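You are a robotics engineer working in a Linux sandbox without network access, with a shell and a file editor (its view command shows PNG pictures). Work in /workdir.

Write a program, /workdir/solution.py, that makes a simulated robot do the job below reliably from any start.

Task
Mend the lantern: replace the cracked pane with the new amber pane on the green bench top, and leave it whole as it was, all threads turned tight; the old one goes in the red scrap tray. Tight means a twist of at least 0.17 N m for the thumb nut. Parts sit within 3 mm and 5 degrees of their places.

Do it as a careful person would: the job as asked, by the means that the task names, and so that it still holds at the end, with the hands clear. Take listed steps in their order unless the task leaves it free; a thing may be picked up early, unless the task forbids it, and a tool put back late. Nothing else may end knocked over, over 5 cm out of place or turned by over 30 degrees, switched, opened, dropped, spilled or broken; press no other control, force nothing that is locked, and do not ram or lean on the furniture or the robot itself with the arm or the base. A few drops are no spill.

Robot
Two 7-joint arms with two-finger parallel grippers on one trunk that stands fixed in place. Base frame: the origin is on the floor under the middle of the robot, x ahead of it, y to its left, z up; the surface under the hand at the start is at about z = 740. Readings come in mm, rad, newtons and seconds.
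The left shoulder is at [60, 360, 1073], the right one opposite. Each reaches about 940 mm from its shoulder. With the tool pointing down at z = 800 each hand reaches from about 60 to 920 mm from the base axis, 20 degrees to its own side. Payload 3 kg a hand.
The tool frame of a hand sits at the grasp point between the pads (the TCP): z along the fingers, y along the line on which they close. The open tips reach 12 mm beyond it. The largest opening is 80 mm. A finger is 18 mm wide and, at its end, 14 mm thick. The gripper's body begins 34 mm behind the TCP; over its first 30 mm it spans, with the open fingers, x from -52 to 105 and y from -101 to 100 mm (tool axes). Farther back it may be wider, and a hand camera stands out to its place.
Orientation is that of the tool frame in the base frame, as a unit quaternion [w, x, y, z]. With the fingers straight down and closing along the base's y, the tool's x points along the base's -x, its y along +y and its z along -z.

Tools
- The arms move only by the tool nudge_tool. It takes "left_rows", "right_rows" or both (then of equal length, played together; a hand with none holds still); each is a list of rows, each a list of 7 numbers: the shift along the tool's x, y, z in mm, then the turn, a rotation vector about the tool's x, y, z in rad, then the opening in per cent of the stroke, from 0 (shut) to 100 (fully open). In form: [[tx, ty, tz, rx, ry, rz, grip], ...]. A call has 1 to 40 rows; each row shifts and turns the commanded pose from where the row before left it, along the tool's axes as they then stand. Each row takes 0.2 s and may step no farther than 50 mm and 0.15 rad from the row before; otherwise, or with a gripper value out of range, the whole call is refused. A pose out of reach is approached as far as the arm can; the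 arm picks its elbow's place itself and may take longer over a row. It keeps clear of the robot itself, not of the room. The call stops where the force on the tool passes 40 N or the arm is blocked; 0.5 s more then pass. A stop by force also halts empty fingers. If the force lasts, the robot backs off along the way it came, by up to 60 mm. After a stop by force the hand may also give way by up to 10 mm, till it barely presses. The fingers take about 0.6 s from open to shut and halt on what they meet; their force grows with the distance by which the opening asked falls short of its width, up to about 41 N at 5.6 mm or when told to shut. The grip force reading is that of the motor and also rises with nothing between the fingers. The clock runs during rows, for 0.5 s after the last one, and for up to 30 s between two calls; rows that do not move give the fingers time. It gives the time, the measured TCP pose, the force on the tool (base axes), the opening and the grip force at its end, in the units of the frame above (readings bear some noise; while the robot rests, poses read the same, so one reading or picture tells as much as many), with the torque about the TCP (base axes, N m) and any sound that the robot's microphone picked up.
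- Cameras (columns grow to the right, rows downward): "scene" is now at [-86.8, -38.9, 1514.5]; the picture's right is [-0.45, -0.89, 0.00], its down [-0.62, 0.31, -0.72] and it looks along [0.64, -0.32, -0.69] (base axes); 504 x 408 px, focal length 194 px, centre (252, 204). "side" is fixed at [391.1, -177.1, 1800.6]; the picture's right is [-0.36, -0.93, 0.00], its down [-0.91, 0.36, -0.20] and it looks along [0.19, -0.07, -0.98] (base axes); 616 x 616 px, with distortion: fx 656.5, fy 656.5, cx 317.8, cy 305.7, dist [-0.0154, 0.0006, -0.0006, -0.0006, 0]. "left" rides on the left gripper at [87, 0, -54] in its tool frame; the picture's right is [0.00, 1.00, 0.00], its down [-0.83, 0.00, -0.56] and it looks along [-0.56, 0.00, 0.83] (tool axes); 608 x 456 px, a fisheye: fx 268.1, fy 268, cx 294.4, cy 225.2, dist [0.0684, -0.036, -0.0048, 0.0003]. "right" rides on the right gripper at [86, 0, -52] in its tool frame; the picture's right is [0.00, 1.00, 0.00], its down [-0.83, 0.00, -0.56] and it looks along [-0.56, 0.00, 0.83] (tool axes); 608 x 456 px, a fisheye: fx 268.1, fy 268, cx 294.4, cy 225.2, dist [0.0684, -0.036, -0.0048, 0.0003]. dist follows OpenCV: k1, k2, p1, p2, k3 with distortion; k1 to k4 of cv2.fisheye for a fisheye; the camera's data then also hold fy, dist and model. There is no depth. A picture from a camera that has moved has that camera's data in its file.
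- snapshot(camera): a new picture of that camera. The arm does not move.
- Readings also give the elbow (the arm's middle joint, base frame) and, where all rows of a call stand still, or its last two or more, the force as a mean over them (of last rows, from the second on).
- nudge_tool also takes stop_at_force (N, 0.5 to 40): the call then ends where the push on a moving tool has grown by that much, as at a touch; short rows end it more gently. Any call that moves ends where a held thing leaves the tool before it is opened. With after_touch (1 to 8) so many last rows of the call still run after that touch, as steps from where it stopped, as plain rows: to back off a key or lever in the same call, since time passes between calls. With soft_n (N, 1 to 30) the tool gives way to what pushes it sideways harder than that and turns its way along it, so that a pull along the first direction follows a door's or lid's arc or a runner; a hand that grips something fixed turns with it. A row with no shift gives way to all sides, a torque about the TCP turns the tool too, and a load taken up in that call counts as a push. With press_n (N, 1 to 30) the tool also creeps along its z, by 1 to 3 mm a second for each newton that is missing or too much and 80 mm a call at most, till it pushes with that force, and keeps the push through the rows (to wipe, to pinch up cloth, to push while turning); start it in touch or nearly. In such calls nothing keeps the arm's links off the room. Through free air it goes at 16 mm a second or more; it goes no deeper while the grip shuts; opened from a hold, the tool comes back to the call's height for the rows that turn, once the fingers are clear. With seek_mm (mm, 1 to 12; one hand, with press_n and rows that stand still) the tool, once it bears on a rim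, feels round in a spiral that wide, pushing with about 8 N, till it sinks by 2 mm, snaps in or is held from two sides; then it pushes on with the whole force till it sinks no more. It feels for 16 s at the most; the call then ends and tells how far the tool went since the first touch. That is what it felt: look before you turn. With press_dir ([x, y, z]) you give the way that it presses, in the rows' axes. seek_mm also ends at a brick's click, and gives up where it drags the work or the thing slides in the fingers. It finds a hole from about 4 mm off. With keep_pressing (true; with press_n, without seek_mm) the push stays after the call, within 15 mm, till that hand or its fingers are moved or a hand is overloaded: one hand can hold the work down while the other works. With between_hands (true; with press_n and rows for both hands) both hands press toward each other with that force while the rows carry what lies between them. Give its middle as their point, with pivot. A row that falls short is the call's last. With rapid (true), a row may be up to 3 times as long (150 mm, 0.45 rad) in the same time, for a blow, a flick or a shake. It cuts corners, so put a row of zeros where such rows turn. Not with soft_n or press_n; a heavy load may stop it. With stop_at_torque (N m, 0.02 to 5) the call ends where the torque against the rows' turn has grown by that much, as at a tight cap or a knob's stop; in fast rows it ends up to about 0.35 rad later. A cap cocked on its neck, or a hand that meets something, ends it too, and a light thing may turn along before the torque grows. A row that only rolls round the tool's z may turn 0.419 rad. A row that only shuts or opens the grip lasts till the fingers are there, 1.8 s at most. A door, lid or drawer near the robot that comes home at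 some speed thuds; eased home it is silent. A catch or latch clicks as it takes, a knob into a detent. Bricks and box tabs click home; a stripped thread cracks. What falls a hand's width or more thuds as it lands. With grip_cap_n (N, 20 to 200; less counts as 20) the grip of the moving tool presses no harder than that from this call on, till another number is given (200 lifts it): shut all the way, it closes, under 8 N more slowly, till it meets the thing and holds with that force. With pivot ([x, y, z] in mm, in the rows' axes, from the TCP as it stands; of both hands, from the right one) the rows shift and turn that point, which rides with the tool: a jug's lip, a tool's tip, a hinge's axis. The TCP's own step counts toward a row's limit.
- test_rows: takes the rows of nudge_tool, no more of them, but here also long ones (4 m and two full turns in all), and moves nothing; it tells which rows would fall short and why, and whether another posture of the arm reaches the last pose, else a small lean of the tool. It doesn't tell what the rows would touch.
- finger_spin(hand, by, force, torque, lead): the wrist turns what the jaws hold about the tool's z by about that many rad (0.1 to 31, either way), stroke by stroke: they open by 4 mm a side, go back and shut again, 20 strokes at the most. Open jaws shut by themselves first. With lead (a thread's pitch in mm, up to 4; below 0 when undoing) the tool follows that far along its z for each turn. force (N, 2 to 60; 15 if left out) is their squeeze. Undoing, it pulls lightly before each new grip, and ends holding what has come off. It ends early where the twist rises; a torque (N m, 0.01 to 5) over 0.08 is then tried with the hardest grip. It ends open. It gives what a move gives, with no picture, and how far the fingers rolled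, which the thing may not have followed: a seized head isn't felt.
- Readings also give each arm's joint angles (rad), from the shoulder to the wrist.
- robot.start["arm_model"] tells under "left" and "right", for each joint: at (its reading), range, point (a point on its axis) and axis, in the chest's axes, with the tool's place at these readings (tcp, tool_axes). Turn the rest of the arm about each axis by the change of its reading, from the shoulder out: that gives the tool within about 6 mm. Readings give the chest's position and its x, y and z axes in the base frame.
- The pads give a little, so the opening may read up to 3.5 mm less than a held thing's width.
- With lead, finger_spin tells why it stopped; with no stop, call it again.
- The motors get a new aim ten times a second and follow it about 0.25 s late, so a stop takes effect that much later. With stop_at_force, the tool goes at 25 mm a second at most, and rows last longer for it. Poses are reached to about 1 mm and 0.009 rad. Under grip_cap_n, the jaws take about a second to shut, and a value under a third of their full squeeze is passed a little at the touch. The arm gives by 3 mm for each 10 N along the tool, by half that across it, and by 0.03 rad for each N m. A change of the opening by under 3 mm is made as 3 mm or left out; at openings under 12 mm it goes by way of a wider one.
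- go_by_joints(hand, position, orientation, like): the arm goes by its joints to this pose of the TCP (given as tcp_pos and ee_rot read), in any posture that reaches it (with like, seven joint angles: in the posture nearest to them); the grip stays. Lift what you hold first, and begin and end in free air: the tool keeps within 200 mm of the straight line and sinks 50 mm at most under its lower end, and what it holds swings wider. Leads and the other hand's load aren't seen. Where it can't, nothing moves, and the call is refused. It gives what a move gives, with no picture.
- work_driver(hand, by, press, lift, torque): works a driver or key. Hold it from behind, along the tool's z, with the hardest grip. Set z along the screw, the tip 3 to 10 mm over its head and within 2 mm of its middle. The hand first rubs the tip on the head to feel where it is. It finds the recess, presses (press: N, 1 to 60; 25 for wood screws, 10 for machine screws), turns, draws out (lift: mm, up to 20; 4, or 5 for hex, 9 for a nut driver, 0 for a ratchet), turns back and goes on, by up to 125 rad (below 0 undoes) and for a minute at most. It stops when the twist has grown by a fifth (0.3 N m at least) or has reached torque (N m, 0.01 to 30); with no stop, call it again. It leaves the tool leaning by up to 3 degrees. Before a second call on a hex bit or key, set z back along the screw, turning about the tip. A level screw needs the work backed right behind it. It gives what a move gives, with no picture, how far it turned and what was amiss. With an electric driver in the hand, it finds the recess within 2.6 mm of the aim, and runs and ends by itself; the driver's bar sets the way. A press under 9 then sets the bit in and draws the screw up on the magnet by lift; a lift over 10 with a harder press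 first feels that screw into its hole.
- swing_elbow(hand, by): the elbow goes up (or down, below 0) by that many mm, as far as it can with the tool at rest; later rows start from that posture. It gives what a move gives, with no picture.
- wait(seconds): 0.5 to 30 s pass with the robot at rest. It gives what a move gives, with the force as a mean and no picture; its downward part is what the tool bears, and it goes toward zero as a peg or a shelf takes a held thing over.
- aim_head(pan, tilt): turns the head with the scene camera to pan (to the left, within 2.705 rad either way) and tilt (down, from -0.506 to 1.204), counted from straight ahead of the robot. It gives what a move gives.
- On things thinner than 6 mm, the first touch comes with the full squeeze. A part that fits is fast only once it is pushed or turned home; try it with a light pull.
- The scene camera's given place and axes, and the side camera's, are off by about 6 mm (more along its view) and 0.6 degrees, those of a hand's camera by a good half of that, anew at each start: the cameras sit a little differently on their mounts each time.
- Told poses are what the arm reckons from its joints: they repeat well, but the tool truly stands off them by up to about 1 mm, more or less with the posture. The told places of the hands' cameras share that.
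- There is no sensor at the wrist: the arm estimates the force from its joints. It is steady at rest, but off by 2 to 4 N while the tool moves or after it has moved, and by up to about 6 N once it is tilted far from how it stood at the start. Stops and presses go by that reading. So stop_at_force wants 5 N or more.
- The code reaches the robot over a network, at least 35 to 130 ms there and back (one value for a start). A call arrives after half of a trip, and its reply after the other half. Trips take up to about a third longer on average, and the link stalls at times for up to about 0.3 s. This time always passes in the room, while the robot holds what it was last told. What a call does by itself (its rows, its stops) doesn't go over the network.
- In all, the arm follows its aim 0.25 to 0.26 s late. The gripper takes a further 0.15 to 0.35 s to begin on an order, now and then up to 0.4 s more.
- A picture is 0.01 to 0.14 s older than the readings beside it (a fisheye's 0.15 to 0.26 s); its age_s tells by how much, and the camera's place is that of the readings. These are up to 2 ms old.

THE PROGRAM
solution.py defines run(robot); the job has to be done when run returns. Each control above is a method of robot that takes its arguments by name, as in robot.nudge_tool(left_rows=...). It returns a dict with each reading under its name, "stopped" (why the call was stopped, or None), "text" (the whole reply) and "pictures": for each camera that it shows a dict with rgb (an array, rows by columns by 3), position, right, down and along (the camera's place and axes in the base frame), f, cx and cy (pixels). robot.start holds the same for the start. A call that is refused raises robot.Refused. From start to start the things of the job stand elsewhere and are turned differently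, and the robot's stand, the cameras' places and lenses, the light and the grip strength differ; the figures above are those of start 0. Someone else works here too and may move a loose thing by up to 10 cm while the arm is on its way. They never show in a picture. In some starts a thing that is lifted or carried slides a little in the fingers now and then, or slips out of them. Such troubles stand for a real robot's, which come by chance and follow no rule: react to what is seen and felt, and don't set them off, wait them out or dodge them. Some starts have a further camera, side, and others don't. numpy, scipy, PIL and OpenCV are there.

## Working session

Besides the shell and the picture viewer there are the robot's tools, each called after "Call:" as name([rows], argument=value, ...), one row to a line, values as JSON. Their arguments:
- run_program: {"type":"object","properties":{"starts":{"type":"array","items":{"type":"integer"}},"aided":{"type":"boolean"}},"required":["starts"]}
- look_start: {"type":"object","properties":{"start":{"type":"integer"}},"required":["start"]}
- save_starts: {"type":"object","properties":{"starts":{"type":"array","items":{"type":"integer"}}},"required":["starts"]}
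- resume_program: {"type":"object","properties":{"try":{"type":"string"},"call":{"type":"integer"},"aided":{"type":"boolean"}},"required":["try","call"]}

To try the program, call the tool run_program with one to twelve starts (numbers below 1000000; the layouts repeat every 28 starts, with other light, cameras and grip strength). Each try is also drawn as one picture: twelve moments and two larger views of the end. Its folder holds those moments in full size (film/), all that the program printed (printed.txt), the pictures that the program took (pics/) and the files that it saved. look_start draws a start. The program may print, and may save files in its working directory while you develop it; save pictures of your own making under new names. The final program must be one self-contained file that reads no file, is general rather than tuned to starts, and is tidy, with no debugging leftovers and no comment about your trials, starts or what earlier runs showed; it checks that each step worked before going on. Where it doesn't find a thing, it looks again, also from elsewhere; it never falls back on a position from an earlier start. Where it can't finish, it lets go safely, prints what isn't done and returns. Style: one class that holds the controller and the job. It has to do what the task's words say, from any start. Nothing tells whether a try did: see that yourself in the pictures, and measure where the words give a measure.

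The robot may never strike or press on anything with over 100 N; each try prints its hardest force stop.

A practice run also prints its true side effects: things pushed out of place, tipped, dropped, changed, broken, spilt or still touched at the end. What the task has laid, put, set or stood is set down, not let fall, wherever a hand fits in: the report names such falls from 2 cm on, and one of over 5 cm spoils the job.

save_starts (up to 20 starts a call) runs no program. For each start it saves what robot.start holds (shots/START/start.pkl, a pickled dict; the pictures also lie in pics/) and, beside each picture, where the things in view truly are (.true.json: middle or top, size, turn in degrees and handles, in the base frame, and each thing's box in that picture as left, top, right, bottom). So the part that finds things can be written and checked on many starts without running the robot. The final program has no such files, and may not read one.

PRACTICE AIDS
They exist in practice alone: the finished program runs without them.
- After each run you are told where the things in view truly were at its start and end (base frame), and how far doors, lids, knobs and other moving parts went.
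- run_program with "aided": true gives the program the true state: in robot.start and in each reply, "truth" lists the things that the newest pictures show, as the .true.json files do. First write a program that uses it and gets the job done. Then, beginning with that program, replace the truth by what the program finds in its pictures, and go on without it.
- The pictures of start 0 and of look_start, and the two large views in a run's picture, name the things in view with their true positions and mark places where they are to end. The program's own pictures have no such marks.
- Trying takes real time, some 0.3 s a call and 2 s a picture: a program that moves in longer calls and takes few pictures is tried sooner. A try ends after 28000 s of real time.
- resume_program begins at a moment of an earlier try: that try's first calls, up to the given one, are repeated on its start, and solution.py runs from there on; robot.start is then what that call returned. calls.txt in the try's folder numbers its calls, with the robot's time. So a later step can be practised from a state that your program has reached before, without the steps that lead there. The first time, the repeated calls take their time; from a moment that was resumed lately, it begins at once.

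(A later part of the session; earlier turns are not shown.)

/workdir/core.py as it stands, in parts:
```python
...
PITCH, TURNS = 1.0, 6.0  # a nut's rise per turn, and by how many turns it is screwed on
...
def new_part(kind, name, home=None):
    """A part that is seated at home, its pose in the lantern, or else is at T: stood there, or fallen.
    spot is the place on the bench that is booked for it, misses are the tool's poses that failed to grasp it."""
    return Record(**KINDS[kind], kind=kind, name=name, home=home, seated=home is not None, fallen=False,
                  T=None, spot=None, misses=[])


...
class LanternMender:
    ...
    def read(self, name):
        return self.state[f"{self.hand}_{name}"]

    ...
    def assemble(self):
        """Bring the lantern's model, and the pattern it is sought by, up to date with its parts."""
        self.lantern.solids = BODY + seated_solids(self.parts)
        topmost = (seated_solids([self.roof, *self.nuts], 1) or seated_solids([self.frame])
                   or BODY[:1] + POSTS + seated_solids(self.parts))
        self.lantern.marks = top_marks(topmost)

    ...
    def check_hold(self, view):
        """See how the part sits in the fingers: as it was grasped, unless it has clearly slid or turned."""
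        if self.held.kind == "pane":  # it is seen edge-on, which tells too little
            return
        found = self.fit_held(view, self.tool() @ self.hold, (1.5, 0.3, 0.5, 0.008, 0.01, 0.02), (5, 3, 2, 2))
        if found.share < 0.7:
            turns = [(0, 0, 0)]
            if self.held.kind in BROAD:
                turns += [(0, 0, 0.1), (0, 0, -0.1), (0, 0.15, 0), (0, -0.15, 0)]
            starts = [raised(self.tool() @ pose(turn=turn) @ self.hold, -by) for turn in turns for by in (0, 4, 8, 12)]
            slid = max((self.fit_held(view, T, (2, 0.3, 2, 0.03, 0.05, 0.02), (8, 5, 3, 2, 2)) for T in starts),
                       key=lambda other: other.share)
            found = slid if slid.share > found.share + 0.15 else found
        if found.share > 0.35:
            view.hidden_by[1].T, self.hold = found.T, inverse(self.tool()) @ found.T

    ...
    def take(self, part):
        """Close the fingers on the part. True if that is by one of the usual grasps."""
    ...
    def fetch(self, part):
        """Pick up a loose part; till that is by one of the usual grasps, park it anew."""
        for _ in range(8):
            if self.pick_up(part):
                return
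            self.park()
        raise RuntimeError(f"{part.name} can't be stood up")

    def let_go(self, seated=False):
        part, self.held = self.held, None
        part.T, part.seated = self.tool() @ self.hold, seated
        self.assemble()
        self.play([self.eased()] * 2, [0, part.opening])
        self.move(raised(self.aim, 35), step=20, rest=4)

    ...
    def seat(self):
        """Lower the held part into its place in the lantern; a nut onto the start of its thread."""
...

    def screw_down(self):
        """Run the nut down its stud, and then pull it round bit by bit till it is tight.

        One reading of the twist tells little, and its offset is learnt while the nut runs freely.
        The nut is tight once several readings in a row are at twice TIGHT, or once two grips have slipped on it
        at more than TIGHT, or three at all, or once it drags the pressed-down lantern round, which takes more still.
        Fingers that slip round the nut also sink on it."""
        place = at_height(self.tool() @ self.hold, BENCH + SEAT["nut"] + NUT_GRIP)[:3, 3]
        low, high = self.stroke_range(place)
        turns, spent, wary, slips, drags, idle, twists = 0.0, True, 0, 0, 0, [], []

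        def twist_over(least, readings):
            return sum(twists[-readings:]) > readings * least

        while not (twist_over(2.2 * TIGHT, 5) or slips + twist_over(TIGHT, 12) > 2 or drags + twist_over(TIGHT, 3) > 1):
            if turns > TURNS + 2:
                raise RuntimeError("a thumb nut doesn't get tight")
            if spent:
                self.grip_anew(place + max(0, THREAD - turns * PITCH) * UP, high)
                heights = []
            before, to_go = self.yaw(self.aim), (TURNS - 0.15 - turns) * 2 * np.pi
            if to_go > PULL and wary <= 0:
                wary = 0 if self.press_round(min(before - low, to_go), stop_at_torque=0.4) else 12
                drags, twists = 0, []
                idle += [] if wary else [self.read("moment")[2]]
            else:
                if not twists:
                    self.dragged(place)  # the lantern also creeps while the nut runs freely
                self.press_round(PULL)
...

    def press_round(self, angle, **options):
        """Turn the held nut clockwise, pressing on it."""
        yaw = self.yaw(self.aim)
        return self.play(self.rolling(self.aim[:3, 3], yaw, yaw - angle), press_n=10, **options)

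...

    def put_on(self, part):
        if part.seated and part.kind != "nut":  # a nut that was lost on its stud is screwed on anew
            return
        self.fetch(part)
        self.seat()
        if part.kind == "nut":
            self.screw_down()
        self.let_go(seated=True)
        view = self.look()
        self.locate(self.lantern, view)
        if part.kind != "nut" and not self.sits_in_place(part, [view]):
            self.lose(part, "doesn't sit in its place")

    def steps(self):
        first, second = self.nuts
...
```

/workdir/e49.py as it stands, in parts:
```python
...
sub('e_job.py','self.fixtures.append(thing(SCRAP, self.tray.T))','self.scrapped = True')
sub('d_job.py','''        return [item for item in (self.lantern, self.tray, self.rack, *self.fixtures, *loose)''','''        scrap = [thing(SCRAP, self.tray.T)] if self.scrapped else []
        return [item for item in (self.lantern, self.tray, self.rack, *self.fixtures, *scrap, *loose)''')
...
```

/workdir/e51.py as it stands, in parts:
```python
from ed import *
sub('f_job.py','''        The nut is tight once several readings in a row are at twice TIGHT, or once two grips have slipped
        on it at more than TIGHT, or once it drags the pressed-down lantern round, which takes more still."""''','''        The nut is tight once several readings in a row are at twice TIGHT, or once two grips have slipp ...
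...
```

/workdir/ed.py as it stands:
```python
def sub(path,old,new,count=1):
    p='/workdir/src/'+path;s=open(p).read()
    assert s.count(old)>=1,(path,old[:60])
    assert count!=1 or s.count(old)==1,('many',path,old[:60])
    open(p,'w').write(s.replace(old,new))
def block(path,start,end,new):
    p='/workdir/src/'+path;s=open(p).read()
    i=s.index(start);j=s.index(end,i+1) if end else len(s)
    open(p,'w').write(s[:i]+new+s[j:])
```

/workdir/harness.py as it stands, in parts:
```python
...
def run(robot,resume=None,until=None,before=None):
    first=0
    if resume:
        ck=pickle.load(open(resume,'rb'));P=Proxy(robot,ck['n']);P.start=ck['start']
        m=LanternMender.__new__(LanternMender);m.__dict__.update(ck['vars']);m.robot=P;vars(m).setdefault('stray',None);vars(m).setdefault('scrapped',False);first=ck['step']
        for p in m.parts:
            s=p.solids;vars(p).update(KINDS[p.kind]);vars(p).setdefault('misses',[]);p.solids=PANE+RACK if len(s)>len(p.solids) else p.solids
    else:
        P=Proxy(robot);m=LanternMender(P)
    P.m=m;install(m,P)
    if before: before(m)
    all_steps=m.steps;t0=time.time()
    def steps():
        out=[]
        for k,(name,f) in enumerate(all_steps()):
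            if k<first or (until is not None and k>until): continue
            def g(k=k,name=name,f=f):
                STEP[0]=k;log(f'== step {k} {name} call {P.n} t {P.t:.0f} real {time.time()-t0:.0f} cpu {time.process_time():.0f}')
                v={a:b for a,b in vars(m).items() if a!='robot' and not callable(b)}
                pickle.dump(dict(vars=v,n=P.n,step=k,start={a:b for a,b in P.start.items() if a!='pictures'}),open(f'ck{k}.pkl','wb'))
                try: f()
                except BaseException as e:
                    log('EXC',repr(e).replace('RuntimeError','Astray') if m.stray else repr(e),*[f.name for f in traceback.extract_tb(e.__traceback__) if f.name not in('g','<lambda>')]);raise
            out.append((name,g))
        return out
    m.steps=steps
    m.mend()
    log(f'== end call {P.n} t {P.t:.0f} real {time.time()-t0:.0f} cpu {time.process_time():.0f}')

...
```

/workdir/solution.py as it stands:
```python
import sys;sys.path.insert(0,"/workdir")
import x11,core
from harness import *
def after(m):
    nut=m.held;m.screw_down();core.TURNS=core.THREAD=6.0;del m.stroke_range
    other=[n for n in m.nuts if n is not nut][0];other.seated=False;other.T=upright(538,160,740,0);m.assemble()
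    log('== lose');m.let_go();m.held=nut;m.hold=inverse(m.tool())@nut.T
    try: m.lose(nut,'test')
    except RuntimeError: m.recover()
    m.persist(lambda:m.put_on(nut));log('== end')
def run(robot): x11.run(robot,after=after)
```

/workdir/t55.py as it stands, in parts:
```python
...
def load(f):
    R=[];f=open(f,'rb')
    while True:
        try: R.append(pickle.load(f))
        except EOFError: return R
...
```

```bash
cd /workdir && cat > e52.py <<'EOF'
from ed import *
block('f_job.py','    def put_on(self, part):','        self.let_go(seated=True)\n        view','''    def put_on(self, part):
        if not part.seated:
            self.fetch(part)
            self.seat()
            part.turns = 0.0
        elif part.kind == "nut":  # the fingers lost it on its stud
            self.take(part)
            part.seated, part.turns = False, min(part.turns, TURNS)
            self.assemble()
        else:
            return
        if part.kind == "nut":
            self.screw_down()
''')
s=open('src/f_job.py').read();i=s.index('    def screw_down');j=s.index('    def press_round');b=s[i:j]
b=b.replace('turns, spent, wary, slips, drags, idle, twists = 0.0, True,','nut, spent, wary, slips, drags, idle, twists = self.held, True,')
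b=b.replace('if turns >','if nut.turns >').replace('THREAD - turns *','THREAD - nut.turns *').replace('0.15 - turns)','0.15 - nut.turns)').replace('            turns +=','            nut.turns +=')
open('src/f_job.py','w').write(s[:i]+b+s[j:])
sub('d_job.py','''    spot is the place on the bench that is booked for it, misses are the tool's poses that failed to grasp it."""''','''    spot is the place on the bench that is booked for it, misses are the tool's poses that failed to grasp it,
    and turns tells how far a nut has been screwed on again."""''')
sub('d_job.py','T=None, spot=None, misses=[])','T=None, spot=None, misses=[], turns=0.0)')
EOF
python e52.py && ./build.sh && python unused.py; awk 'length>120' core.py; sed -n '/def screw_down/,/def press_round/p' core.py
sed -i "s/s=p.solids;vars(p).update(KINDS\[p.kind\]);/s=p.solids;vars(p).update(KINDS[p.kind]);vars(p).setdefault('turns',0.0);/" t74.py harness.py
sed -i "s/core.TURNS=core.THREAD=6.0;/core.TURNS=core.THREAD=6.0;nut.turns+=5.1;/" solution.py
```

```text
['__init__']
    def screw_down(self):
        """Run the nut down its stud, and then pull it round bit by bit till it is tight.

        One reading of the twist tells little, and its offset is learnt while the nut runs freely.
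        The nut is tight once several readings in a row are at twice TIGHT, or once two grips have slipped on it
        at more than TIGHT, or three at all, or once it drags the pressed-down lantern round, which takes more still.
        Fingers that slip round the nut also sink on it."""
        place = at_height(self.tool() @ self.hold, BENCH + SEAT["nut"] + NUT_GRIP)[:3, 3]
        low, high = self.stroke_range(place)
        nut, spent, wary, slips, drags, idle, twists = self.held, True, 0, 0, 0, [], []

        def twist_over(least, readings):
            return sum(twists[-readings:]) > readings * least

        while not (twist_over(2.2 * TIGHT, 5) or slips + twist_over(TIGHT, 12) > 2 or drags + twist_over(TIGHT, 3) > 1):
            if nut.turns > TURNS + 2:
                raise RuntimeError("a thumb nut doesn't get tight")
            if spent:
                self.grip_anew(place + max(0, THREAD - nut.turns * PITCH) * UP, high)
                heights = []
            before, to_go = self.yaw(self.aim), (TURNS - 0.15 - nut.turns) * 2 * np.pi
            if to_go > PULL and wary <= 0:
                wary = 0 if self.press_round(min(before - low, to_go), stop_at_torque=0.4) else 12
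                drags, twists = 0, []
                idle += [] if wary else [self.read("moment")[2]]
            else:
                if not twists:
                    self.dragged(place)  # the lantern also creeps while the nut runs freely
                self.press_round(PULL)
                twists.append(self.read("moment")[2] - np.median(idle or 0))
                heights.append(self.tool()[2, 3])
                drags += int(self.dragged(place) > PULL / 2)
                wary -= not twist_over(TIGHT, 1)
            nut.turns += (before - self.yaw(self.aim)) / (2 * np.pi)
            spent = self.tool()[2, 3] < place[2] - 1.8 or self.yaw(self.aim) - low < PULL
            slips += int(spent and np.ptp(heights or 0) > 1)
        if self.tool()[2, 3] > place[2] + 3:
            raise RuntimeError("a thumb nut jams before it is down")

    def press_round(self, angle, **options):
```

Call:
resume_program(try="106_start1025", call=332, aided=true)

```text
start 1025: the program ran to its end; ended at 826 s after 122 calls; force stops 0; side effects: none; picture: runs/110_start1025/film.png
truly, at the start (base frame, mm): white lantern middle [658.0, 233.0, 807.0], turned 29.0 degrees; amber pane middle [633.0, 278.0, 795.0], turned 29.0 degrees; amber pane middle [612.0, 208.0, 795.0], turned 119.0 degrees; amber pane middle [866.0, 81.0, 791.0], turned -45.0 degrees; lantern frame middle [658.0, 233.0, 847.0], turned 29.0 degrees; lantern roof middle [658.0, 233.0, 878.0], turned 29.0 degrees; thumb nut middle [637.0, 162.0, 871.0], turned 29.0 degrees; thumb nut middle [678.0, 303.0, 871.0], turned 29.0 degrees; cracked pane middle [683.0, 187.0, 795.0], turned 29.0 degrees; red scrap tray top [768.0, 6.0, 744.0], turned -135.0 degrees; leaflet middle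 [643.0, 506.0, 885.0], turned -43.0 degrees; red scrap tray middle [768.0, 6.0, 752.0], turned -135.0 degrees
truly, at the end (base frame, mm): white lantern middle [650.0, 241.0, 807.0], turned 22.0 degrees; amber pane middle [601.0, 221.0, 795.0], turned 112.0 degrees; amber pane middle [668.0, 193.0, 795.0], turned 22.0 degrees; lantern frame middle [650.0, 241.0, 847.0], turned 22.0 degrees; lantern roof middle [650.0, 241.0, 878.0], turned 22.0 degrees; thumb nut middle [538.0, 160.0, 751.0], turned -168.0 degrees; thumb nut middle [679.0, 309.0, 871.0], turned 161.0 degrees; cracked pane middle [767.0, 3.0, 746.0], turned -45.0 degrees; red scrap tray top [768.0, 6.0, 744.0], turned -135.0 degrees; leaflet middle [643.0, 506.0, 885.0], turned -43.0 degrees; red scrap tray middle [768.0, 6.0, 752.0], turned -135.0 degrees
```

```bash
cd /workdir && cp -r src src_111; cp core.py solution.py; cp core.py cand_111.py
```

```text
(no output)
```

Call:
run_program(starts=[1034,1035,1036,1037,1038,1039,1040,1041,1042,1043,1044,1045])

```text
start 1034: the program ran to its end; ended at 755 s after 435 calls; force stops 0; side effects: none; picture: runs/111_start1034/film.png
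truly, at the start (base frame, mm): white lantern middle [591.0, 123.0, 807.0], turned -80.0 degrees; amber pane middle [582.0, 175.0, 795.0], turned 10.0 degrees; amber pane middle [599.0, 72.0, 795.0], turned 10.0 degrees; amber pane middle [866.0, -60.0, 791.0], turned -45.0 degrees; lantern frame middle [591.0, 123.0, 847.0], turned -80.0 degrees; lantern roof middle [591.0, 123.0, 878.0], turned -80.0 degrees; thumb nut middle [531.0, 166.0, 871.0], turned -80.0 degrees; thumb nut middle [650.0, 81.0, 871.0], turned -80.0 degrees; cracked pane middle [539.0, 115.0, 795.0], turned -80.0 degrees; red scrap tray top [718.0, -108.0, 744.0], turned 179.0 degrees; leaflet middle [667.0, 392.0, 885.0], turned -49.0 degrees; red scrap tray middle [718.0, -108.0, 752.0], turned 179.0 degrees
truly, at the end (base frame, mm): white lantern middle [592.0, 125.0, 807.0], turned -84.0 degrees; amber pane middle [597.0, 73.0, 795.0], turned 6.0 degrees; amber pane middle [540.0, 120.0, 795.0], turned -84.0 degrees; lantern frame middle [591.0, 124.0, 847.0], turned -84.0 degrees; lantern roof middle [592.0, 125.0, 878.0], turned -85.0 degrees; thumb nut middle [535.0, 172.0, 871.0], turned 4.0 degrees; thumb nut middle [649.0, 78.0, 871.0], turned 6.0 degrees; cracked pane middle [720.0, -108.0, 746.0], turned -76.0 degrees; red scrap tray top [718.0, -108.0, 744.0], turned 179.0 degrees; leaflet middle [667.0, 392.0, 885.0], turned -49.0 degrees
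The lantern is mended.

start 1035: the program ran to its end; ended at 845 s after 467 calls; force stops 0; side effects: none; picture: runs/111_start1035/film.png
truly, at the start (base frame, mm): white lantern middle [586.0, -203.0, 807.0], turned -22.0 degrees; amber pane middle [605.0, -155.0, 795.0], turned -22.0 degrees; amber pane middle [538.0, -184.0, 795.0], turned 68.0 degrees; amber pane middle [620.0, -505.0, 791.0], turned -90.0 degrees; lantern frame middle [586.0, -203.0, 847.0], turned -22.0 degrees; lantern roof middle [586.0, -203.0, 878.0], turned -22.0 degrees; thumb nut middle [518.0, -232.0, 871.0], turned -22.0 degrees; thumb nut middle [654.0, -174.0, 871.0], turned -22.0 degrees; cracked pane middle [566.0, -251.0, 795.0], turned -22.0 degrees; red scrap tray top [484.0, -415.0, 744.0], turned 152.0 degrees; leaflet middle [784.0, -89.0, 885.0], turned -92.0 degrees; red scrap tray middle [484.0, -415.0, 752.0], turned 152.0 degrees
truly, at the end (base frame, mm): white lantern middle [589.0, -203.0, 807.0], turned -20.0 degrees; amber pane middle [606.0, -153.0, 795.0], turned -19.0 degrees; amber pane middle [539.0, -185.0, 795.0], turned 70.0 degrees; amber pane middle [571.0, -252.0, 795.0], turned -19.0 degrees; lantern frame middle [589.0, -203.0, 847.0], turned -19.0 degrees; lantern roof middle [589.0, -202.0, 878.0], turned -19.0 degrees; thumb nut middle [522.0, -234.0, 871.0], turned 34.0 degrees; thumb nut middle [655.0, -171.0, 871.0], turned 132.0 degrees; cracked pane middle [478.0, -426.0, 746.0], turned -28.0 degrees; red scrap tray top [484.0, -415.0, 744.0], turned 152.0 degrees; red scrap tray middle [484.0, -415.0, 752.0], turned 152.0 degrees
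The lantern is mended.

start 1036: the program ran to its end; ended at 933 s after 519 calls; force stops 0; side effects: none; picture: runs/111_start1036/film.png
truly, at the start (base frame, mm): white lantern middle [621.0, -303.0, 807.0], turned -50.0 degrees; amber pane middle [588.0, -264.0, 795.0], turned 40.0 degrees; amber pane middle [620.0, -505.0, 791.0], turned -90.0 degrees; lantern frame middle [621.0, -303.0, 847.0], turned -50.0 degrees; lantern roof middle [621.0, -303.0, 878.0], turned -50.0 degrees; thumb nut middle [548.0, -297.0, 871.0], turned -50.0 degrees; thumb nut middle [695.0, -309.0, 871.0], turned -50.0 degrees; cracked pane middle [582.0, -337.0, 795.0], turned -50.0 degrees; red scrap tray top [480.0, -520.0, 744.0], turned -90.0 degrees; red scrap tray middle [480.0, -520.0, 752.0], turned -90.0 degrees; leaflet middle [815.0, -152.0, 885.0], turned -93.0 degrees
truly, at the end (base frame, mm): white lantern middle [627.0, -309.0, 807.0], turned -64.0 degrees; amber pane middle [604.0, -262.0, 795.0], turned 26.0 degrees; amber pane middle [580.0, -332.0, 795.0], turned -64.0 degrees; lantern frame middle [628.0, -309.0, 847.0], turned -64.0 degrees; lantern roof middle [627.0, -309.0, 878.0], turned -64.0 degrees; thumb nut middle [557.0, -285.0, 871.0], turned -58.0 degrees; thumb nut middle [696.0, -332.0, 871.0], turned 89.0 degrees; cracked pane middle [480.0, -521.0, 746.0], turned -15.0 degrees; red scrap tray top [480.0, -520.0, 744.0], turned -90.0 degrees; red scrap tray middle [480.0, -520.0, 752.0], turned -90.0 degrees
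The lantern is mended.

start 1037: the program ran to its end; ended at 761 s after 421 calls; force stops 0; side effects: none; picture: runs/111_start1037/film.png
truly, at the start (base frame, mm): white lantern middle [561.0, -233.0, 807.0], turned -142.0 degrees; amber pane middle [602.0, -200.0, 795.0], turned -52.0 degrees; amber pane middle [520.0, -265.0, 795.0], turned -52.0 degrees; amber pane middle [620.0, -555.0, 791.0], turned -90.0 degrees; lantern frame middle [561.0, -233.0, 847.0], turned -142.0 degrees; lantern roof middle [561.0, -233.0, 878.0], turned -142.0 degrees; thumb nut middle [569.0, -160.0, 871.0], turned -142.0 degrees; thumb nut middle [552.0, -306.0, 871.0], turned -142.0 degrees; cracked pane middle [528.0, -192.0, 795.0], turned -142.0 degrees; red scrap tray top [480.0, -570.0, 744.0], turned -90.0 degrees; red scrap tray middle [480.0, -570.0, 752.0], turned -90.0 degrees; leaflet middle [772.0, -77.0, 885.0], turned -89.0 degrees
truly, at the end (base frame, mm): white lantern middle [562.0, -228.0, 807.0], turned -140.0 degrees; amber pane middle [603.0, -196.0, 795.0], turned -50.0 degrees; amber pane middle [522.0, -262.0, 795.0], turned -51.0 degrees; amber pane middle [529.0, -188.0, 795.0], turned 40.0 degrees; lantern frame middle [562.0, -228.0, 847.0], turned -141.0 degrees; lantern roof middle [562.0, -228.0, 878.0], turned -141.0 degrees; thumb nut middle [569.0, -155.0, 871.0], turned -114.0 degrees; thumb nut middle [555.0, -302.0, 871.0], turned -106.0 degrees; cracked pane middle [483.0, -563.0, 746.0], turned 166.0 degrees; red scrap tray top [480.0, -570.0, 744.0], turned -90.0 degrees
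The lantern is mended.

start 1038: the program ran to its end; ended at 720 s after 382 calls; force stops 0; side effects: none; picture: runs/111_start1038/film.png
truly, at the start (base frame, mm): white lantern middle [512.0, -215.0, 807.0], turned -75.0 degrees; amber pane middle [498.0, -165.0, 795.0], turned 15.0 degrees; amber pane middle [525.0, -266.0, 795.0], turned 15.0 degrees; amber pane middle [620.0, -555.0, 791.0], turned -90.0 degrees; lantern frame middle [512.0, -215.0, 847.0], turned -75.0 degrees; lantern roof middle [512.0, -215.0, 878.0], turned -75.0 degrees; thumb nut middle [448.0, -178.0, 871.0], turned -75.0 degrees; thumb nut middle [575.0, -252.0, 871.0], turned -75.0 degrees; cracked pane middle [461.0, -229.0, 795.0], turned -75.0 degrees; red scrap tray top [477.0, -440.0, 744.0], turned 138.0 degrees; red scrap tray middle [477.0, -440.0, 752.0], turned 138.0 degrees
truly, at the end (base frame, mm): white lantern middle [508.0, -214.0, 807.0], turned -79.0 degrees; amber pane middle [497.0, -163.0, 795.0], turned 11.0 degrees; amber pane middle [518.0, -265.0, 795.0], turned 11.0 degrees; amber pane middle [456.0, -224.0, 795.0], turned 101.0 degrees; lantern frame middle [507.0, -214.0, 847.0], turned -79.0 degrees; lantern roof middle [507.0, -214.0, 878.0], turned -79.0 degrees; thumb nut middle [446.0, -174.0, 871.0], turned -94.0 degrees; thumb nut middle [569.0, -255.0, 871.0], turned -84.0 degrees; cracked pane middle [479.0, -435.0, 746.0], turned 153.0 degrees; red scrap tray top [479.0, -436.0, 744.0], turned 138.0 degrees; red scrap tray middle [479.0, -436.0, 752.0], turned 138.0 degrees
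The lantern is mended.

start 1039: the program ran to its end; ended at 437 s after 157 calls; force stops 2, the hardest at 40 N; side effects: none; picture: runs/111_start1039/film.png
truly, at the start (base frame, mm): white lantern middle [443.0, -189.0, 807.0], turned -93.0 degrees; amber pane middle [446.0, -137.0, 795.0], turned -3.0 degrees; amber pane middle [441.0, -241.0, 795.0], turned -3.0 degrees; amber pane middle [520.0, -605.0, 791.0], turned -90.0 degrees; lantern frame middle [443.0, -189.0, 847.0], turned -93.0 degrees; lantern roof middle [443.0, -189.0, 878.0], turned -93.0 degrees; thumb nut middle [394.0, -135.0, 871.0], turned -93.0 degrees; thumb nut middle [493.0, -244.0, 871.0], turned -93.0 degrees; cracked pane middle [391.0, -187.0, 795.0], turned -93.0 degrees; red scrap tray top [502.0, -452.0, 744.0], turned 9.0 degrees; red scrap tray middle [502.0, -452.0, 752.0], turned 9.0 degrees; leaflet middle [696.0, -161.0, 885.0], turned -93.0 degrees; light switch rocker middle [785.0, 150.0, 1193.0], turned to 7.0 degrees (shut -7.0, open 7.0)
truly, at the end (base frame, mm): white lantern middle [307.0, -74.0, 807.0], turned 120.0 degrees; amber pane middle [262.0, -101.0, 795.0], turned 120.0 degrees; amber pane middle [333.0, -120.0, 795.0], turned -150.0 degrees; amber pane middle [281.0, -29.0, 795.0], turned -150.0 degrees; amber pane middle [520.0, -605.0, 791.0], turned -90.0 degrees; lantern frame middle [307.0, -73.0, 847.0], turned 120.0 degrees; lantern roof middle [307.0, -73.0, 878.0], turned 120.0 degrees; thumb nut middle [236.0, -55.0, 877.0], turned 164.0 degrees; thumb nut middle [435.0, -325.0, 751.0], turned 21.0 degrees; cracked pane middle [353.0, -48.0, 795.0], turned 120.0 degrees; red scrap tray top [502.0, -452.0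, 744.0], turned 9.0 degrees; red scrap tray middle [502.0, -452.0, 752.0], turned 9.0 degrees
truly, parts that move: light switch rocker turns from -7 (shut) to 7 (open) degrees: 7 at the start, 7 to 7 on the way, 7 at the end
Stopped: the arm met something on its way. Not done: take off the second nut, take off the roof, take off the frame, put the cracked pane in the tray, put in the new pane, put on the frame, put on the roof, screw on the first nut, screw on the second nut, draw back.

start 1040: the program ran to its end; ended at 780 s after 452 calls; force stops 0; side effects: none; picture: runs/111_start1040/film.png
truly, at the start (base frame, mm): white lantern middle [613.0, 298.0, 807.0], turned -113.0 degrees; amber pane middle [593.0, 250.0, 795.0], turned -23.0 degrees; amber pane middle [866.0, 81.0, 791.0], turned -45.0 degrees; lantern frame middle [613.0, 298.0, 847.0], turned -113.0 degrees; lantern roof middle [613.0, 298.0, 878.0], turned -113.0 degrees; thumb nut middle [585.0, 366.0, 871.0], turned -113.0 degrees; thumb nut middle [641.0, 230.0, 871.0], turned -113.0 degrees; cracked pane middle [565.0, 318.0, 795.0], turned -113.0 degrees; red scrap tray top [742.0, 50.0, 744.0], turned -133.0 degrees; red scrap tray middle [742.0, 50.0, 752.0], turned -133.0 degrees; leaflet middle [742.0, 419.0, 885.0], turned -46.0 degrees
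truly, at the end (base frame, mm): white lantern middle [613.0, 298.0, 807.0], turned -115.0 degrees; amber pane middle [592.0, 251.0, 795.0], turned -25.0 degrees; amber pane middle [565.0, 320.0, 795.0], turned -115.0 degrees; lantern frame middle [613.0, 298.0, 847.0], turned -115.0 degrees; lantern roof middle [613.0, 298.0, 878.0], turned -115.0 degrees; thumb nut middle [588.0, 367.0, 871.0], turned -51.0 degrees; thumb nut middle [639.0, 229.0, 871.0], turned -43.0 degrees; cracked pane middle [740.0, 48.0, 746.0], turned -28.0 degrees; red scrap tray top [742.0, 50.0, 744.0], turned -133.0 degrees
The lantern is mended.

start 1041: the program ran to its end; ended at 806 s after 442 calls; force stops 0; side effects: none; picture: runs/111_start1041/film.png
truly, at the start (base frame, mm): white lantern middle [610.0, 149.0, 807.0], turned -65.0 degrees; amber pane middle [588.0, 196.0, 795.0], turned 25.0 degrees; amber pane middle [632.0, 101.0, 795.0], turned 25.0 degrees; amber pane middle [866.0, -60.0, 791.0], turned -45.0 degrees; lantern frame middle [610.0, 149.0, 847.0], turned -65.0 degrees; lantern roof middle [610.0, 149.0, 878.0], turned -65.0 degrees; thumb nut middle [541.0, 174.0, 871.0], turned -65.0 degrees; thumb nut middle [679.0, 123.0, 871.0], turned -65.0 degrees; cracked pane middle [563.0, 127.0, 795.0], turned -65.0 degrees; red scrap tray top [694.0, -102.0, 744.0], turned 130.0 degrees; leaflet middle [682.0, 389.0, 885.0], turned -41.0 degrees; light switch rocker middle [520.0, 662.0, 1193.0], turned to 7.0 degrees (shut -7.0, open 7.0); red scrap tray middle [694.0, -102.0, 752.0], turned 130.0 degrees
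truly, at the end (base frame, mm): white lantern middle [613.0, 152.0, 807.0], turned -67.0 degrees; amber pane middle [633.0, 104.0, 795.0], turned 23.0 degrees; amber pane middle [565.0, 132.0, 795.0], turned -67.0 degrees; lantern frame middle [613.0, 153.0, 847.0], turned -67.0 degrees; lantern roof middle [613.0, 153.0, 878.0], turned -67.0 degrees; thumb nut middle [545.0, 180.0, 871.0], turned 23.0 degrees; thumb nut middle [682.0, 125.0, 871.0], turned 28.0 degrees; cracked pane middle [689.0, -106.0, 746.0], turned -50.0 degrees; red scrap tray top [691.0, -105.0, 744.0], turned 130.0 degrees; leaflet middle [682.0, 389.0, 885.0], turned -41.0 degrees
truly, parts that move: light switch rocker turns from -7 (shut) to 7 (open) degrees: 7 at the start, 7 to 7 on the way, 7 at the end
The lantern is mended.

start 1042: the program ran to its end; ended at 748 s after 409 calls; force stops 0; side effects: none; picture: runs/111_start1042/film.png
truly, at the start (base frame, mm): white lantern middle [635.0, -247.0, 807.0], turned -119.0 degrees; amber pane middle [661.0, -201.0, 795.0], turned -29.0 degrees; amber pane middle [610.0, -292.0, 795.0], turned -29.0 degrees; amber pane middle [620.0, -555.0, 791.0], turned -90.0 degrees; lantern frame middle [635.0, -247.0, 847.0], turned -119.0 degrees; lantern roof middle [635.0, -247.0, 878.0], turned -119.0 degrees; thumb nut middle [615.0, -176.0, 871.0], turned -119.0 degrees; thumb nut middle [655.0, -317.0, 871.0], turned -119.0 degrees; cracked pane middle [590.0, -221.0, 795.0], turned -119.0 degrees; red scrap tray top [483.0, -490.0, 744.0], turned -20.0 degrees; leaflet middle [825.0, -91.0, 885.0], turned -90.0 degrees; red scrap tray middle [483.0, -490.0, 752.0], turned -20.0 degrees
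truly, at the end (base frame, mm): white lantern middle [637.0, -246.0, 807.0], turned -119.0 degrees; amber pane middle [663.0, -200.0, 795.0], turned -30.0 degrees; amber pane middle [611.0, -291.0, 795.0], turned -29.0 degrees; amber pane middle [592.0, -220.0, 795.0], turned 61.0 degrees; lantern frame middle [637.0, -246.0, 847.0], turned -120.0 degrees; lantern roof middle [637.0, -246.0, 878.0], turned -120.0 degrees; thumb nut middle [617.0, -175.0, 871.0], turned -67.0 degrees; thumb nut middle [657.0, -317.0, 871.0], turned -154.0 degrees; cracked pane middle [479.0, -503.0, 746.0], turned 160.0 degrees; red scrap tray top [483.0, -490.0, 744.0], turned -20.0 degrees; red scrap tray middle [483.0, -490.0, 752.0], turned -20.0 degrees
The lantern is mended.

start 1043: the program ran to its end; ended at 741 s after 398 calls; force stops 0; side effects: none; picture: runs/111_start1043/film.png
truly, at the start (base frame, mm): white lantern middle [422.0, -163.0, 807.0], turned -131.0 degrees; amber pane middle [461.0, -197.0, 795.0], turned -131.0 degrees; amber pane middle [456.0, -124.0, 795.0], turned -41.0 degrees; amber pane middle [387.0, -202.0, 795.0], turned -41.0 degrees; amber pane middle [520.0, -505.0, 791.0], turned -90.0 degrees; lantern frame middle [422.0, -163.0, 847.0], turned -131.0 degrees; lantern roof middle [422.0, -163.0, 878.0], turned -131.0 degrees; thumb nut middle [417.0, -89.0, 871.0], turned -131.0 degrees; thumb nut middle [426.0, -236.0, 871.0], turned -131.0 degrees; cracked pane middle [382.0, -129.0, 795.0], turned -131.0 degrees; red scrap tray top [392.0, -396.0, 744.0], turned 174.0 degrees; leaflet middle [686.0, -42.0, 885.0], turned -93.0 degrees; red scrap tray middle [392.0, -396.0, 752.0], turned 174.0 degrees
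truly, at the end (base frame, mm): white lantern middle [408.0, -159.0, 807.0], turned -140.0 degrees; amber pane middle [448.0, -125.0, 795.0], turned -50.0 degrees; amber pane middle [368.0, -192.0, 795.0], turned -50.0 degrees; amber pane middle [374.0, -119.0, 795.0], turned 40.0 degrees; lantern frame middle [408.0, -159.0, 847.0], turned -140.0 degrees; lantern roof middle [408.0, -159.0, 878.0], turned -140.0 degrees; thumb nut middle [414.0, -85.0, 871.0], turned -115.0 degrees; thumb nut middle [402.0, -232.0, 871.0], turned -102.0 degrees; cracked pane middle [398.0, -395.0, 746.0], turned 99.0 degrees; red scrap tray top [392.0, -396.0, 744.0], turned 174.0 degrees; red scrap tray middle [392.0, -396.0, 752.0], turned 174.0 degrees
The lantern is mended.

start 1044: the program ran to its end; ended at 747 s after 377 calls; force stops 0; side effects: none; picture: runs/111_start1044/film.png
truly, at the start (base frame, mm): white lantern middle [569.0, 240.0, 807.0], turned -90.0 degrees; amber pane middle [621.0, 240.0, 795.0], turned -90.0 degrees; amber pane middle [569.0, 292.0, 795.0], turned 0.0 degrees; amber pane middle [569.0, 188.0, 795.0], turned 0.0 degrees; amber pane middle [866.0, 11.0, 791.0], turned -45.0 degrees; lantern frame middle [569.0, 240.0, 847.0], turned -90.0 degrees; lantern roof middle [569.0, 240.0, 878.0], turned -90.0 degrees; thumb nut middle [517.0, 293.0, 871.0], turned -90.0 degrees; thumb nut middle [621.0, 188.0, 871.0], turned -90.0 degrees; cracked pane middle [517.0, 241.0, 795.0], turned -90.0 degrees; red scrap tray top [699.0, -25.0, 744.0], turned -135.0 degrees; leaflet middle [711.0, 419.0, 885.0], turned -38.0 degrees
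truly, at the end (base frame, mm): white lantern middle [568.0, 239.0, 807.0], turned -91.0 degrees; amber pane middle [620.0, 238.0, 795.0], turned -91.0 degrees; amber pane middle [567.0, 187.0, 795.0], turned -1.0 degrees; amber pane middle [516.0, 240.0, 795.0], turned -91.0 degrees; lantern frame middle [568.0, 238.0, 847.0], turned -92.0 degrees; lantern roof middle [568.0, 238.0, 878.0], turned -91.0 degrees; thumb nut middle [517.0, 292.0, 871.0], turned 7.0 degrees; thumb nut middle [619.0, 186.0, 871.0], turned 3.0 degrees; cracked pane middle [699.0, -25.0, 746.0], turned -30.0 degrees; red scrap tray top [699.0, -25.0, 744.0], turned -135.0 degrees; light switch rocker middle [520.0, 732.0, 1193.0], turned to 7.0 degrees (shut -7.0, open 7.0)
truly, parts that move: light switch rocker turns from -7 (shut) to 7 (open) degrees: 7 at the start, 7 to 7 on the way, 7 at the end
The lantern is mended.

start 1045: the program ran to its end; ended at 764 s after 403 calls; force stops 0; side effects: none; picture: runs/111_start1045/film.png
truly, at the start (base frame, mm): white lantern middle [669.0, 48.0, 807.0], turned -33.0 degrees; amber pane middle [626.0, 76.0, 795.0], turned 57.0 degrees; amber pane middle [866.0, -60.0, 791.0], turned -45.0 degrees; lantern frame middle [669.0, 48.0, 847.0], turned -33.0 degrees; lantern roof middle [669.0, 48.0, 878.0], turned -33.0 degrees; thumb nut middle [597.0, 33.0, 871.0], turned -33.0 degrees; thumb nut middle [741.0, 63.0, 871.0], turned -33.0 degrees; cracked pane middle [641.0, 4.0, 795.0], turned -33.0 degrees; red scrap tray top [778.0, -170.0, 744.0], turned -45.0 degrees; leaflet middle [670.0, 388.0, 885.0], turned -48.0 degrees; red scrap tray middle [778.0, -170.0, 752.0], turned -45.0 degrees
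truly, at the end (base frame, mm): white lantern middle [671.0, 38.0, 807.0], turned -41.0 degrees; amber pane middle [632.0, 72.0, 795.0], turned 49.0 degrees; amber pane middle [637.0, -1.0, 795.0], turned 139.0 degrees; lantern frame middle [671.0, 38.0, 847.0], turned -41.0 degrees; lantern roof middle [671.0, 39.0, 878.0], turned -41.0 degrees; thumb nut middle [598.0, 33.0, 871.0], turned 67.0 degrees; thumb nut middle [745.0, 43.0, 871.0], turned 58.0 degrees; cracked pane middle [776.0, -168.0, 746.0], turned -120.0 degrees; red scrap tray top [778.0, -170.0, 744.0], turned -45.0 degrees; leaflet middle [670.0, 388.0, 885.0], turned -48.0 degrees
The lantern is mended.
```

```bash
cd /workdir && cp core.py fallback_111.py; cat > pv2.py <<'EOF'
import sys,glob,json,numpy as np
from PIL import Image,ImageDraw
run,hand=sys.argv[1:3];ks=sys.argv[3:]
if not ks:
    for f in sorted(glob.glob(f'runs/{run}/pics/*{hand}.json')):
        j=json.load(open(f));r,d,a,p=(np.array(j[k]) for k in('right','down','along','position'))
        x=-0.83*d-0.56*a;z=-0.56*d+0.83*a;tcp=p-86*x+52*z
        print(f.split('/')[-1][:3],tcp.round().astype(int),round(np.degrees(np.arctan2(x[1],x[0]))),end=' | ')
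else:
    im=Image.new('RGB',(3*456,(len(ks)+2)//3*342))
    for i,k in enumerate(ks):
        x=Image.open(f'runs/{run}/pics/{k}_{hand}.png').convert('RGB').resize((456,342));ImageDraw.Draw(x).text((4,4),str(k),fill='yellow');im.paste(x,(456*(i%3),342*(i//3)))
    im.save('my/v.png')
EOF
python pv2.py 111_start1039 right; echo; awk '{printf "%s:%s%s ",$1,$2,($4=="snapshot"?"S":($4=="nudge_tool"?"":$4))}' runs/111_start1039/calls.txt | cut -c200-
```

```text
000 [ 340 -430 1069] -180 | 002 [ 340 -430 1069] 180 | 008 [ 442 -409 1110] -156 | 011 [ 279  -44 1110] -156 | 013 [ 416 -201 1110] -156 | 016 [ 443 -190 1111] 10 | 019 [ 443 -190 1020] 16 | 021 [ 442 -190  941] 10 | 023 [ 559 -112  910] -3 | 026 [ 443 -191  941] -70 | 028 [ 435 -320  910] -93 | 031 [ 334 -100  911] 177 | 033 [ 442 -190  941] 130 | 036 [519 -31 910] 139 | 039 [ 491 -244  934] 159 | 071 [ 491 -244  888] 10 | 076 [ 434 -327  786] -88 | 083 [ 434 -325  790] -88 | 085 [ 391 -135  933] 159 | 117 [ 391 -135  887] 30 | 121 [ 366 -153 1040] -146 | 124 [ 370 -113 1040] 134 | 126 [ 406 -161 1041] -60 | 128 [ 419 -124 1041] 20 | 131 [ 366 -152  977] -146 | 133 [ 370 -113  977] 134 | 135 [ 406 -161  978] -60 | 137 [ 419 -124  977] 20 | 140 [ 389 -136  932] 160 | 166 [ 391 -135  889] 30 | 173 [ 390 -136  939] 174 | 175 [ 413 -202 1040] -156 | 177 [ 424 -165 1041] 124 | 179 [ 451 -218 1040] -70 | 181 [ 470 -184 1041] 10 | 184 [235 -56 938] -154 | 
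43.7 27:43.8S 28:46.9 29:47.0S 30:59.6 31:59.8S 32:61.3 33:63.1 34:64.3 35:66.5 36:70.5 37:74.6 38:78.2 39:82.0 40:85.8 41:89.9 42:94.2 43:99.0 44:102.8 45:107.0 46:110.8 47:114.6 48:118.6 49:122.6 50:127.2 51:131.7 52:135.6 53:137.6 54:137.7S 55:139.9 56:147.8 57:147.9S 58:149.6 59:151.7 60:152.9 61:154.1 62:155.9 63:156.0S 64:162.1 65:162.2S 66:163.8 67:164.8 68:165.9 69:167.7 70:168.7 71:170.7 72:174.7 73:178.6 74:182.4 75:186.2 76:190.0 77:193.8 78:197.7 79:202.1 80:205.9 81:209.8 82:213.4 83:217.5 84:221.7 85:225.8 86:229.4 87:233.3 88:237.2 89:239.2 90:239.3S 91:240.8 92:243.4 93:249.5 94:249.7S 95:253.4 96:253.6S 97:259.9 98:260.0S 99:263.8 100:263.9S 101:270.9 102:271.0S 103:274.8 104:274.9S 105:280.8 106:280.9S 107:284.7 108:284.8S 109:296.0 110:296.1S 111:297.7 112:299.5 113:300.7 114:303.1 115:307.0 116:311.1 117:315.1 118:319.0 119:322.8 120:326.8 121:330.8 122:334.9 123:338.8 124:342.6 125:346.4 126:350.2 127:354.1 128:357.9 129:361.9 130:365.9 131:369.9 132:371.9 133:372.0S 134:374.2 135:386.2 136:391.9 137:394.8 138:394.9S 139:398.7 140:398.8S 141:402.5 142:402.6S 143:408.5 144:408.7S 145:412.3 146:412.4S 147:420.0 148:420.1S 149:421.7 150:422.7 151:423.7 152:425.9 153:427.1 154:428.6 155:430.4 156:432.6 157:437.0 
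```

View /workdir/runs/111_start1039/film.png

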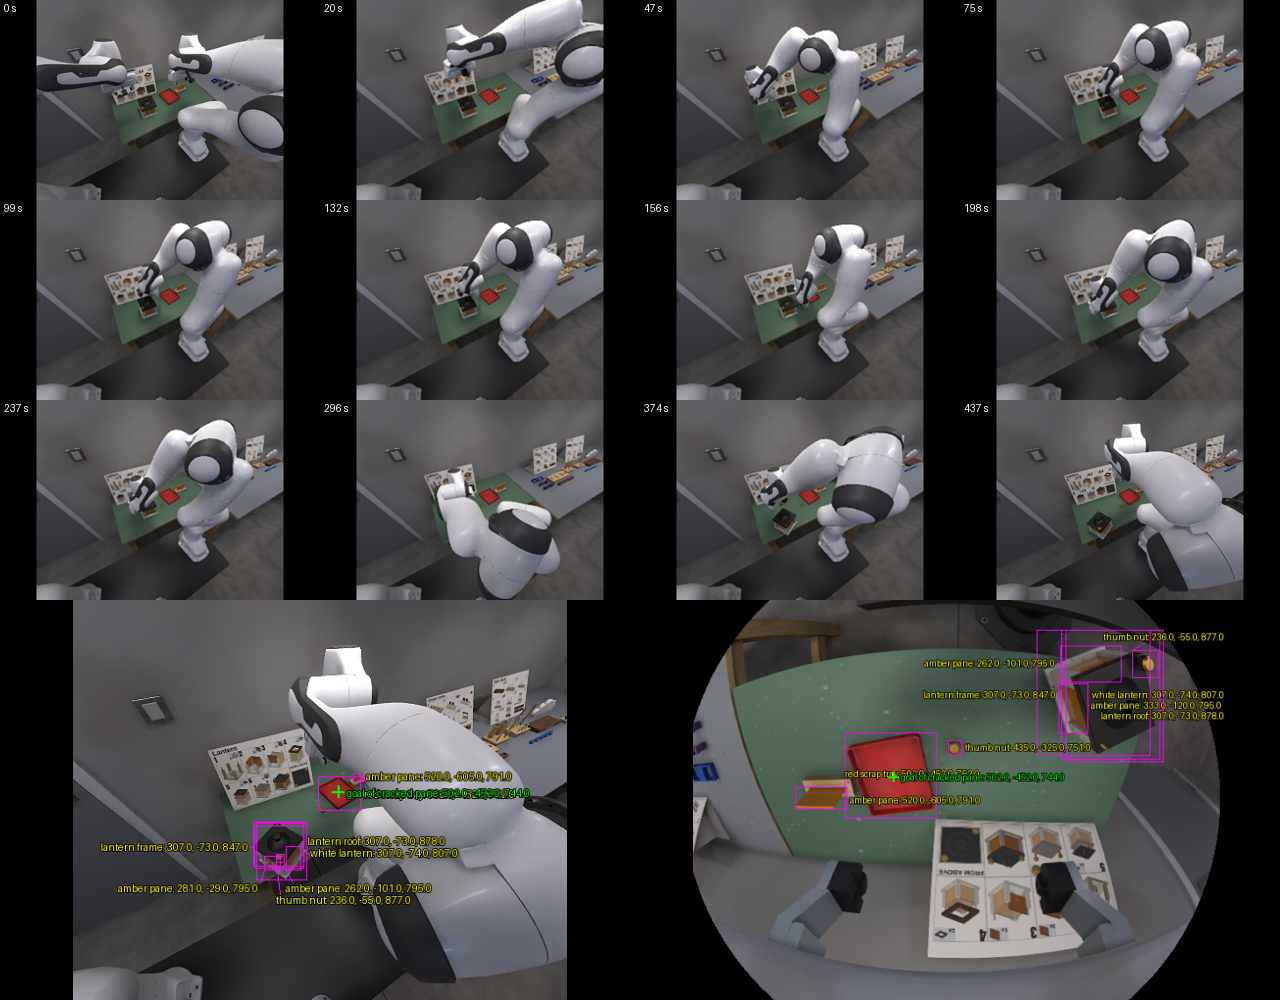

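```bash
cd /workdir && python pv2.py 111_start1039 right 085 117 121 140 166 173 175 181 184; ls runs/111_start1039/film
```

```text
00_0s.png
01_20s.png
02_47s.png
03_75s.png
04_99s.png
05_132s.png
06_156s.png
07_198s.png
08_237s.png
09_296s.png
10_374s.png
11_437s.png
```

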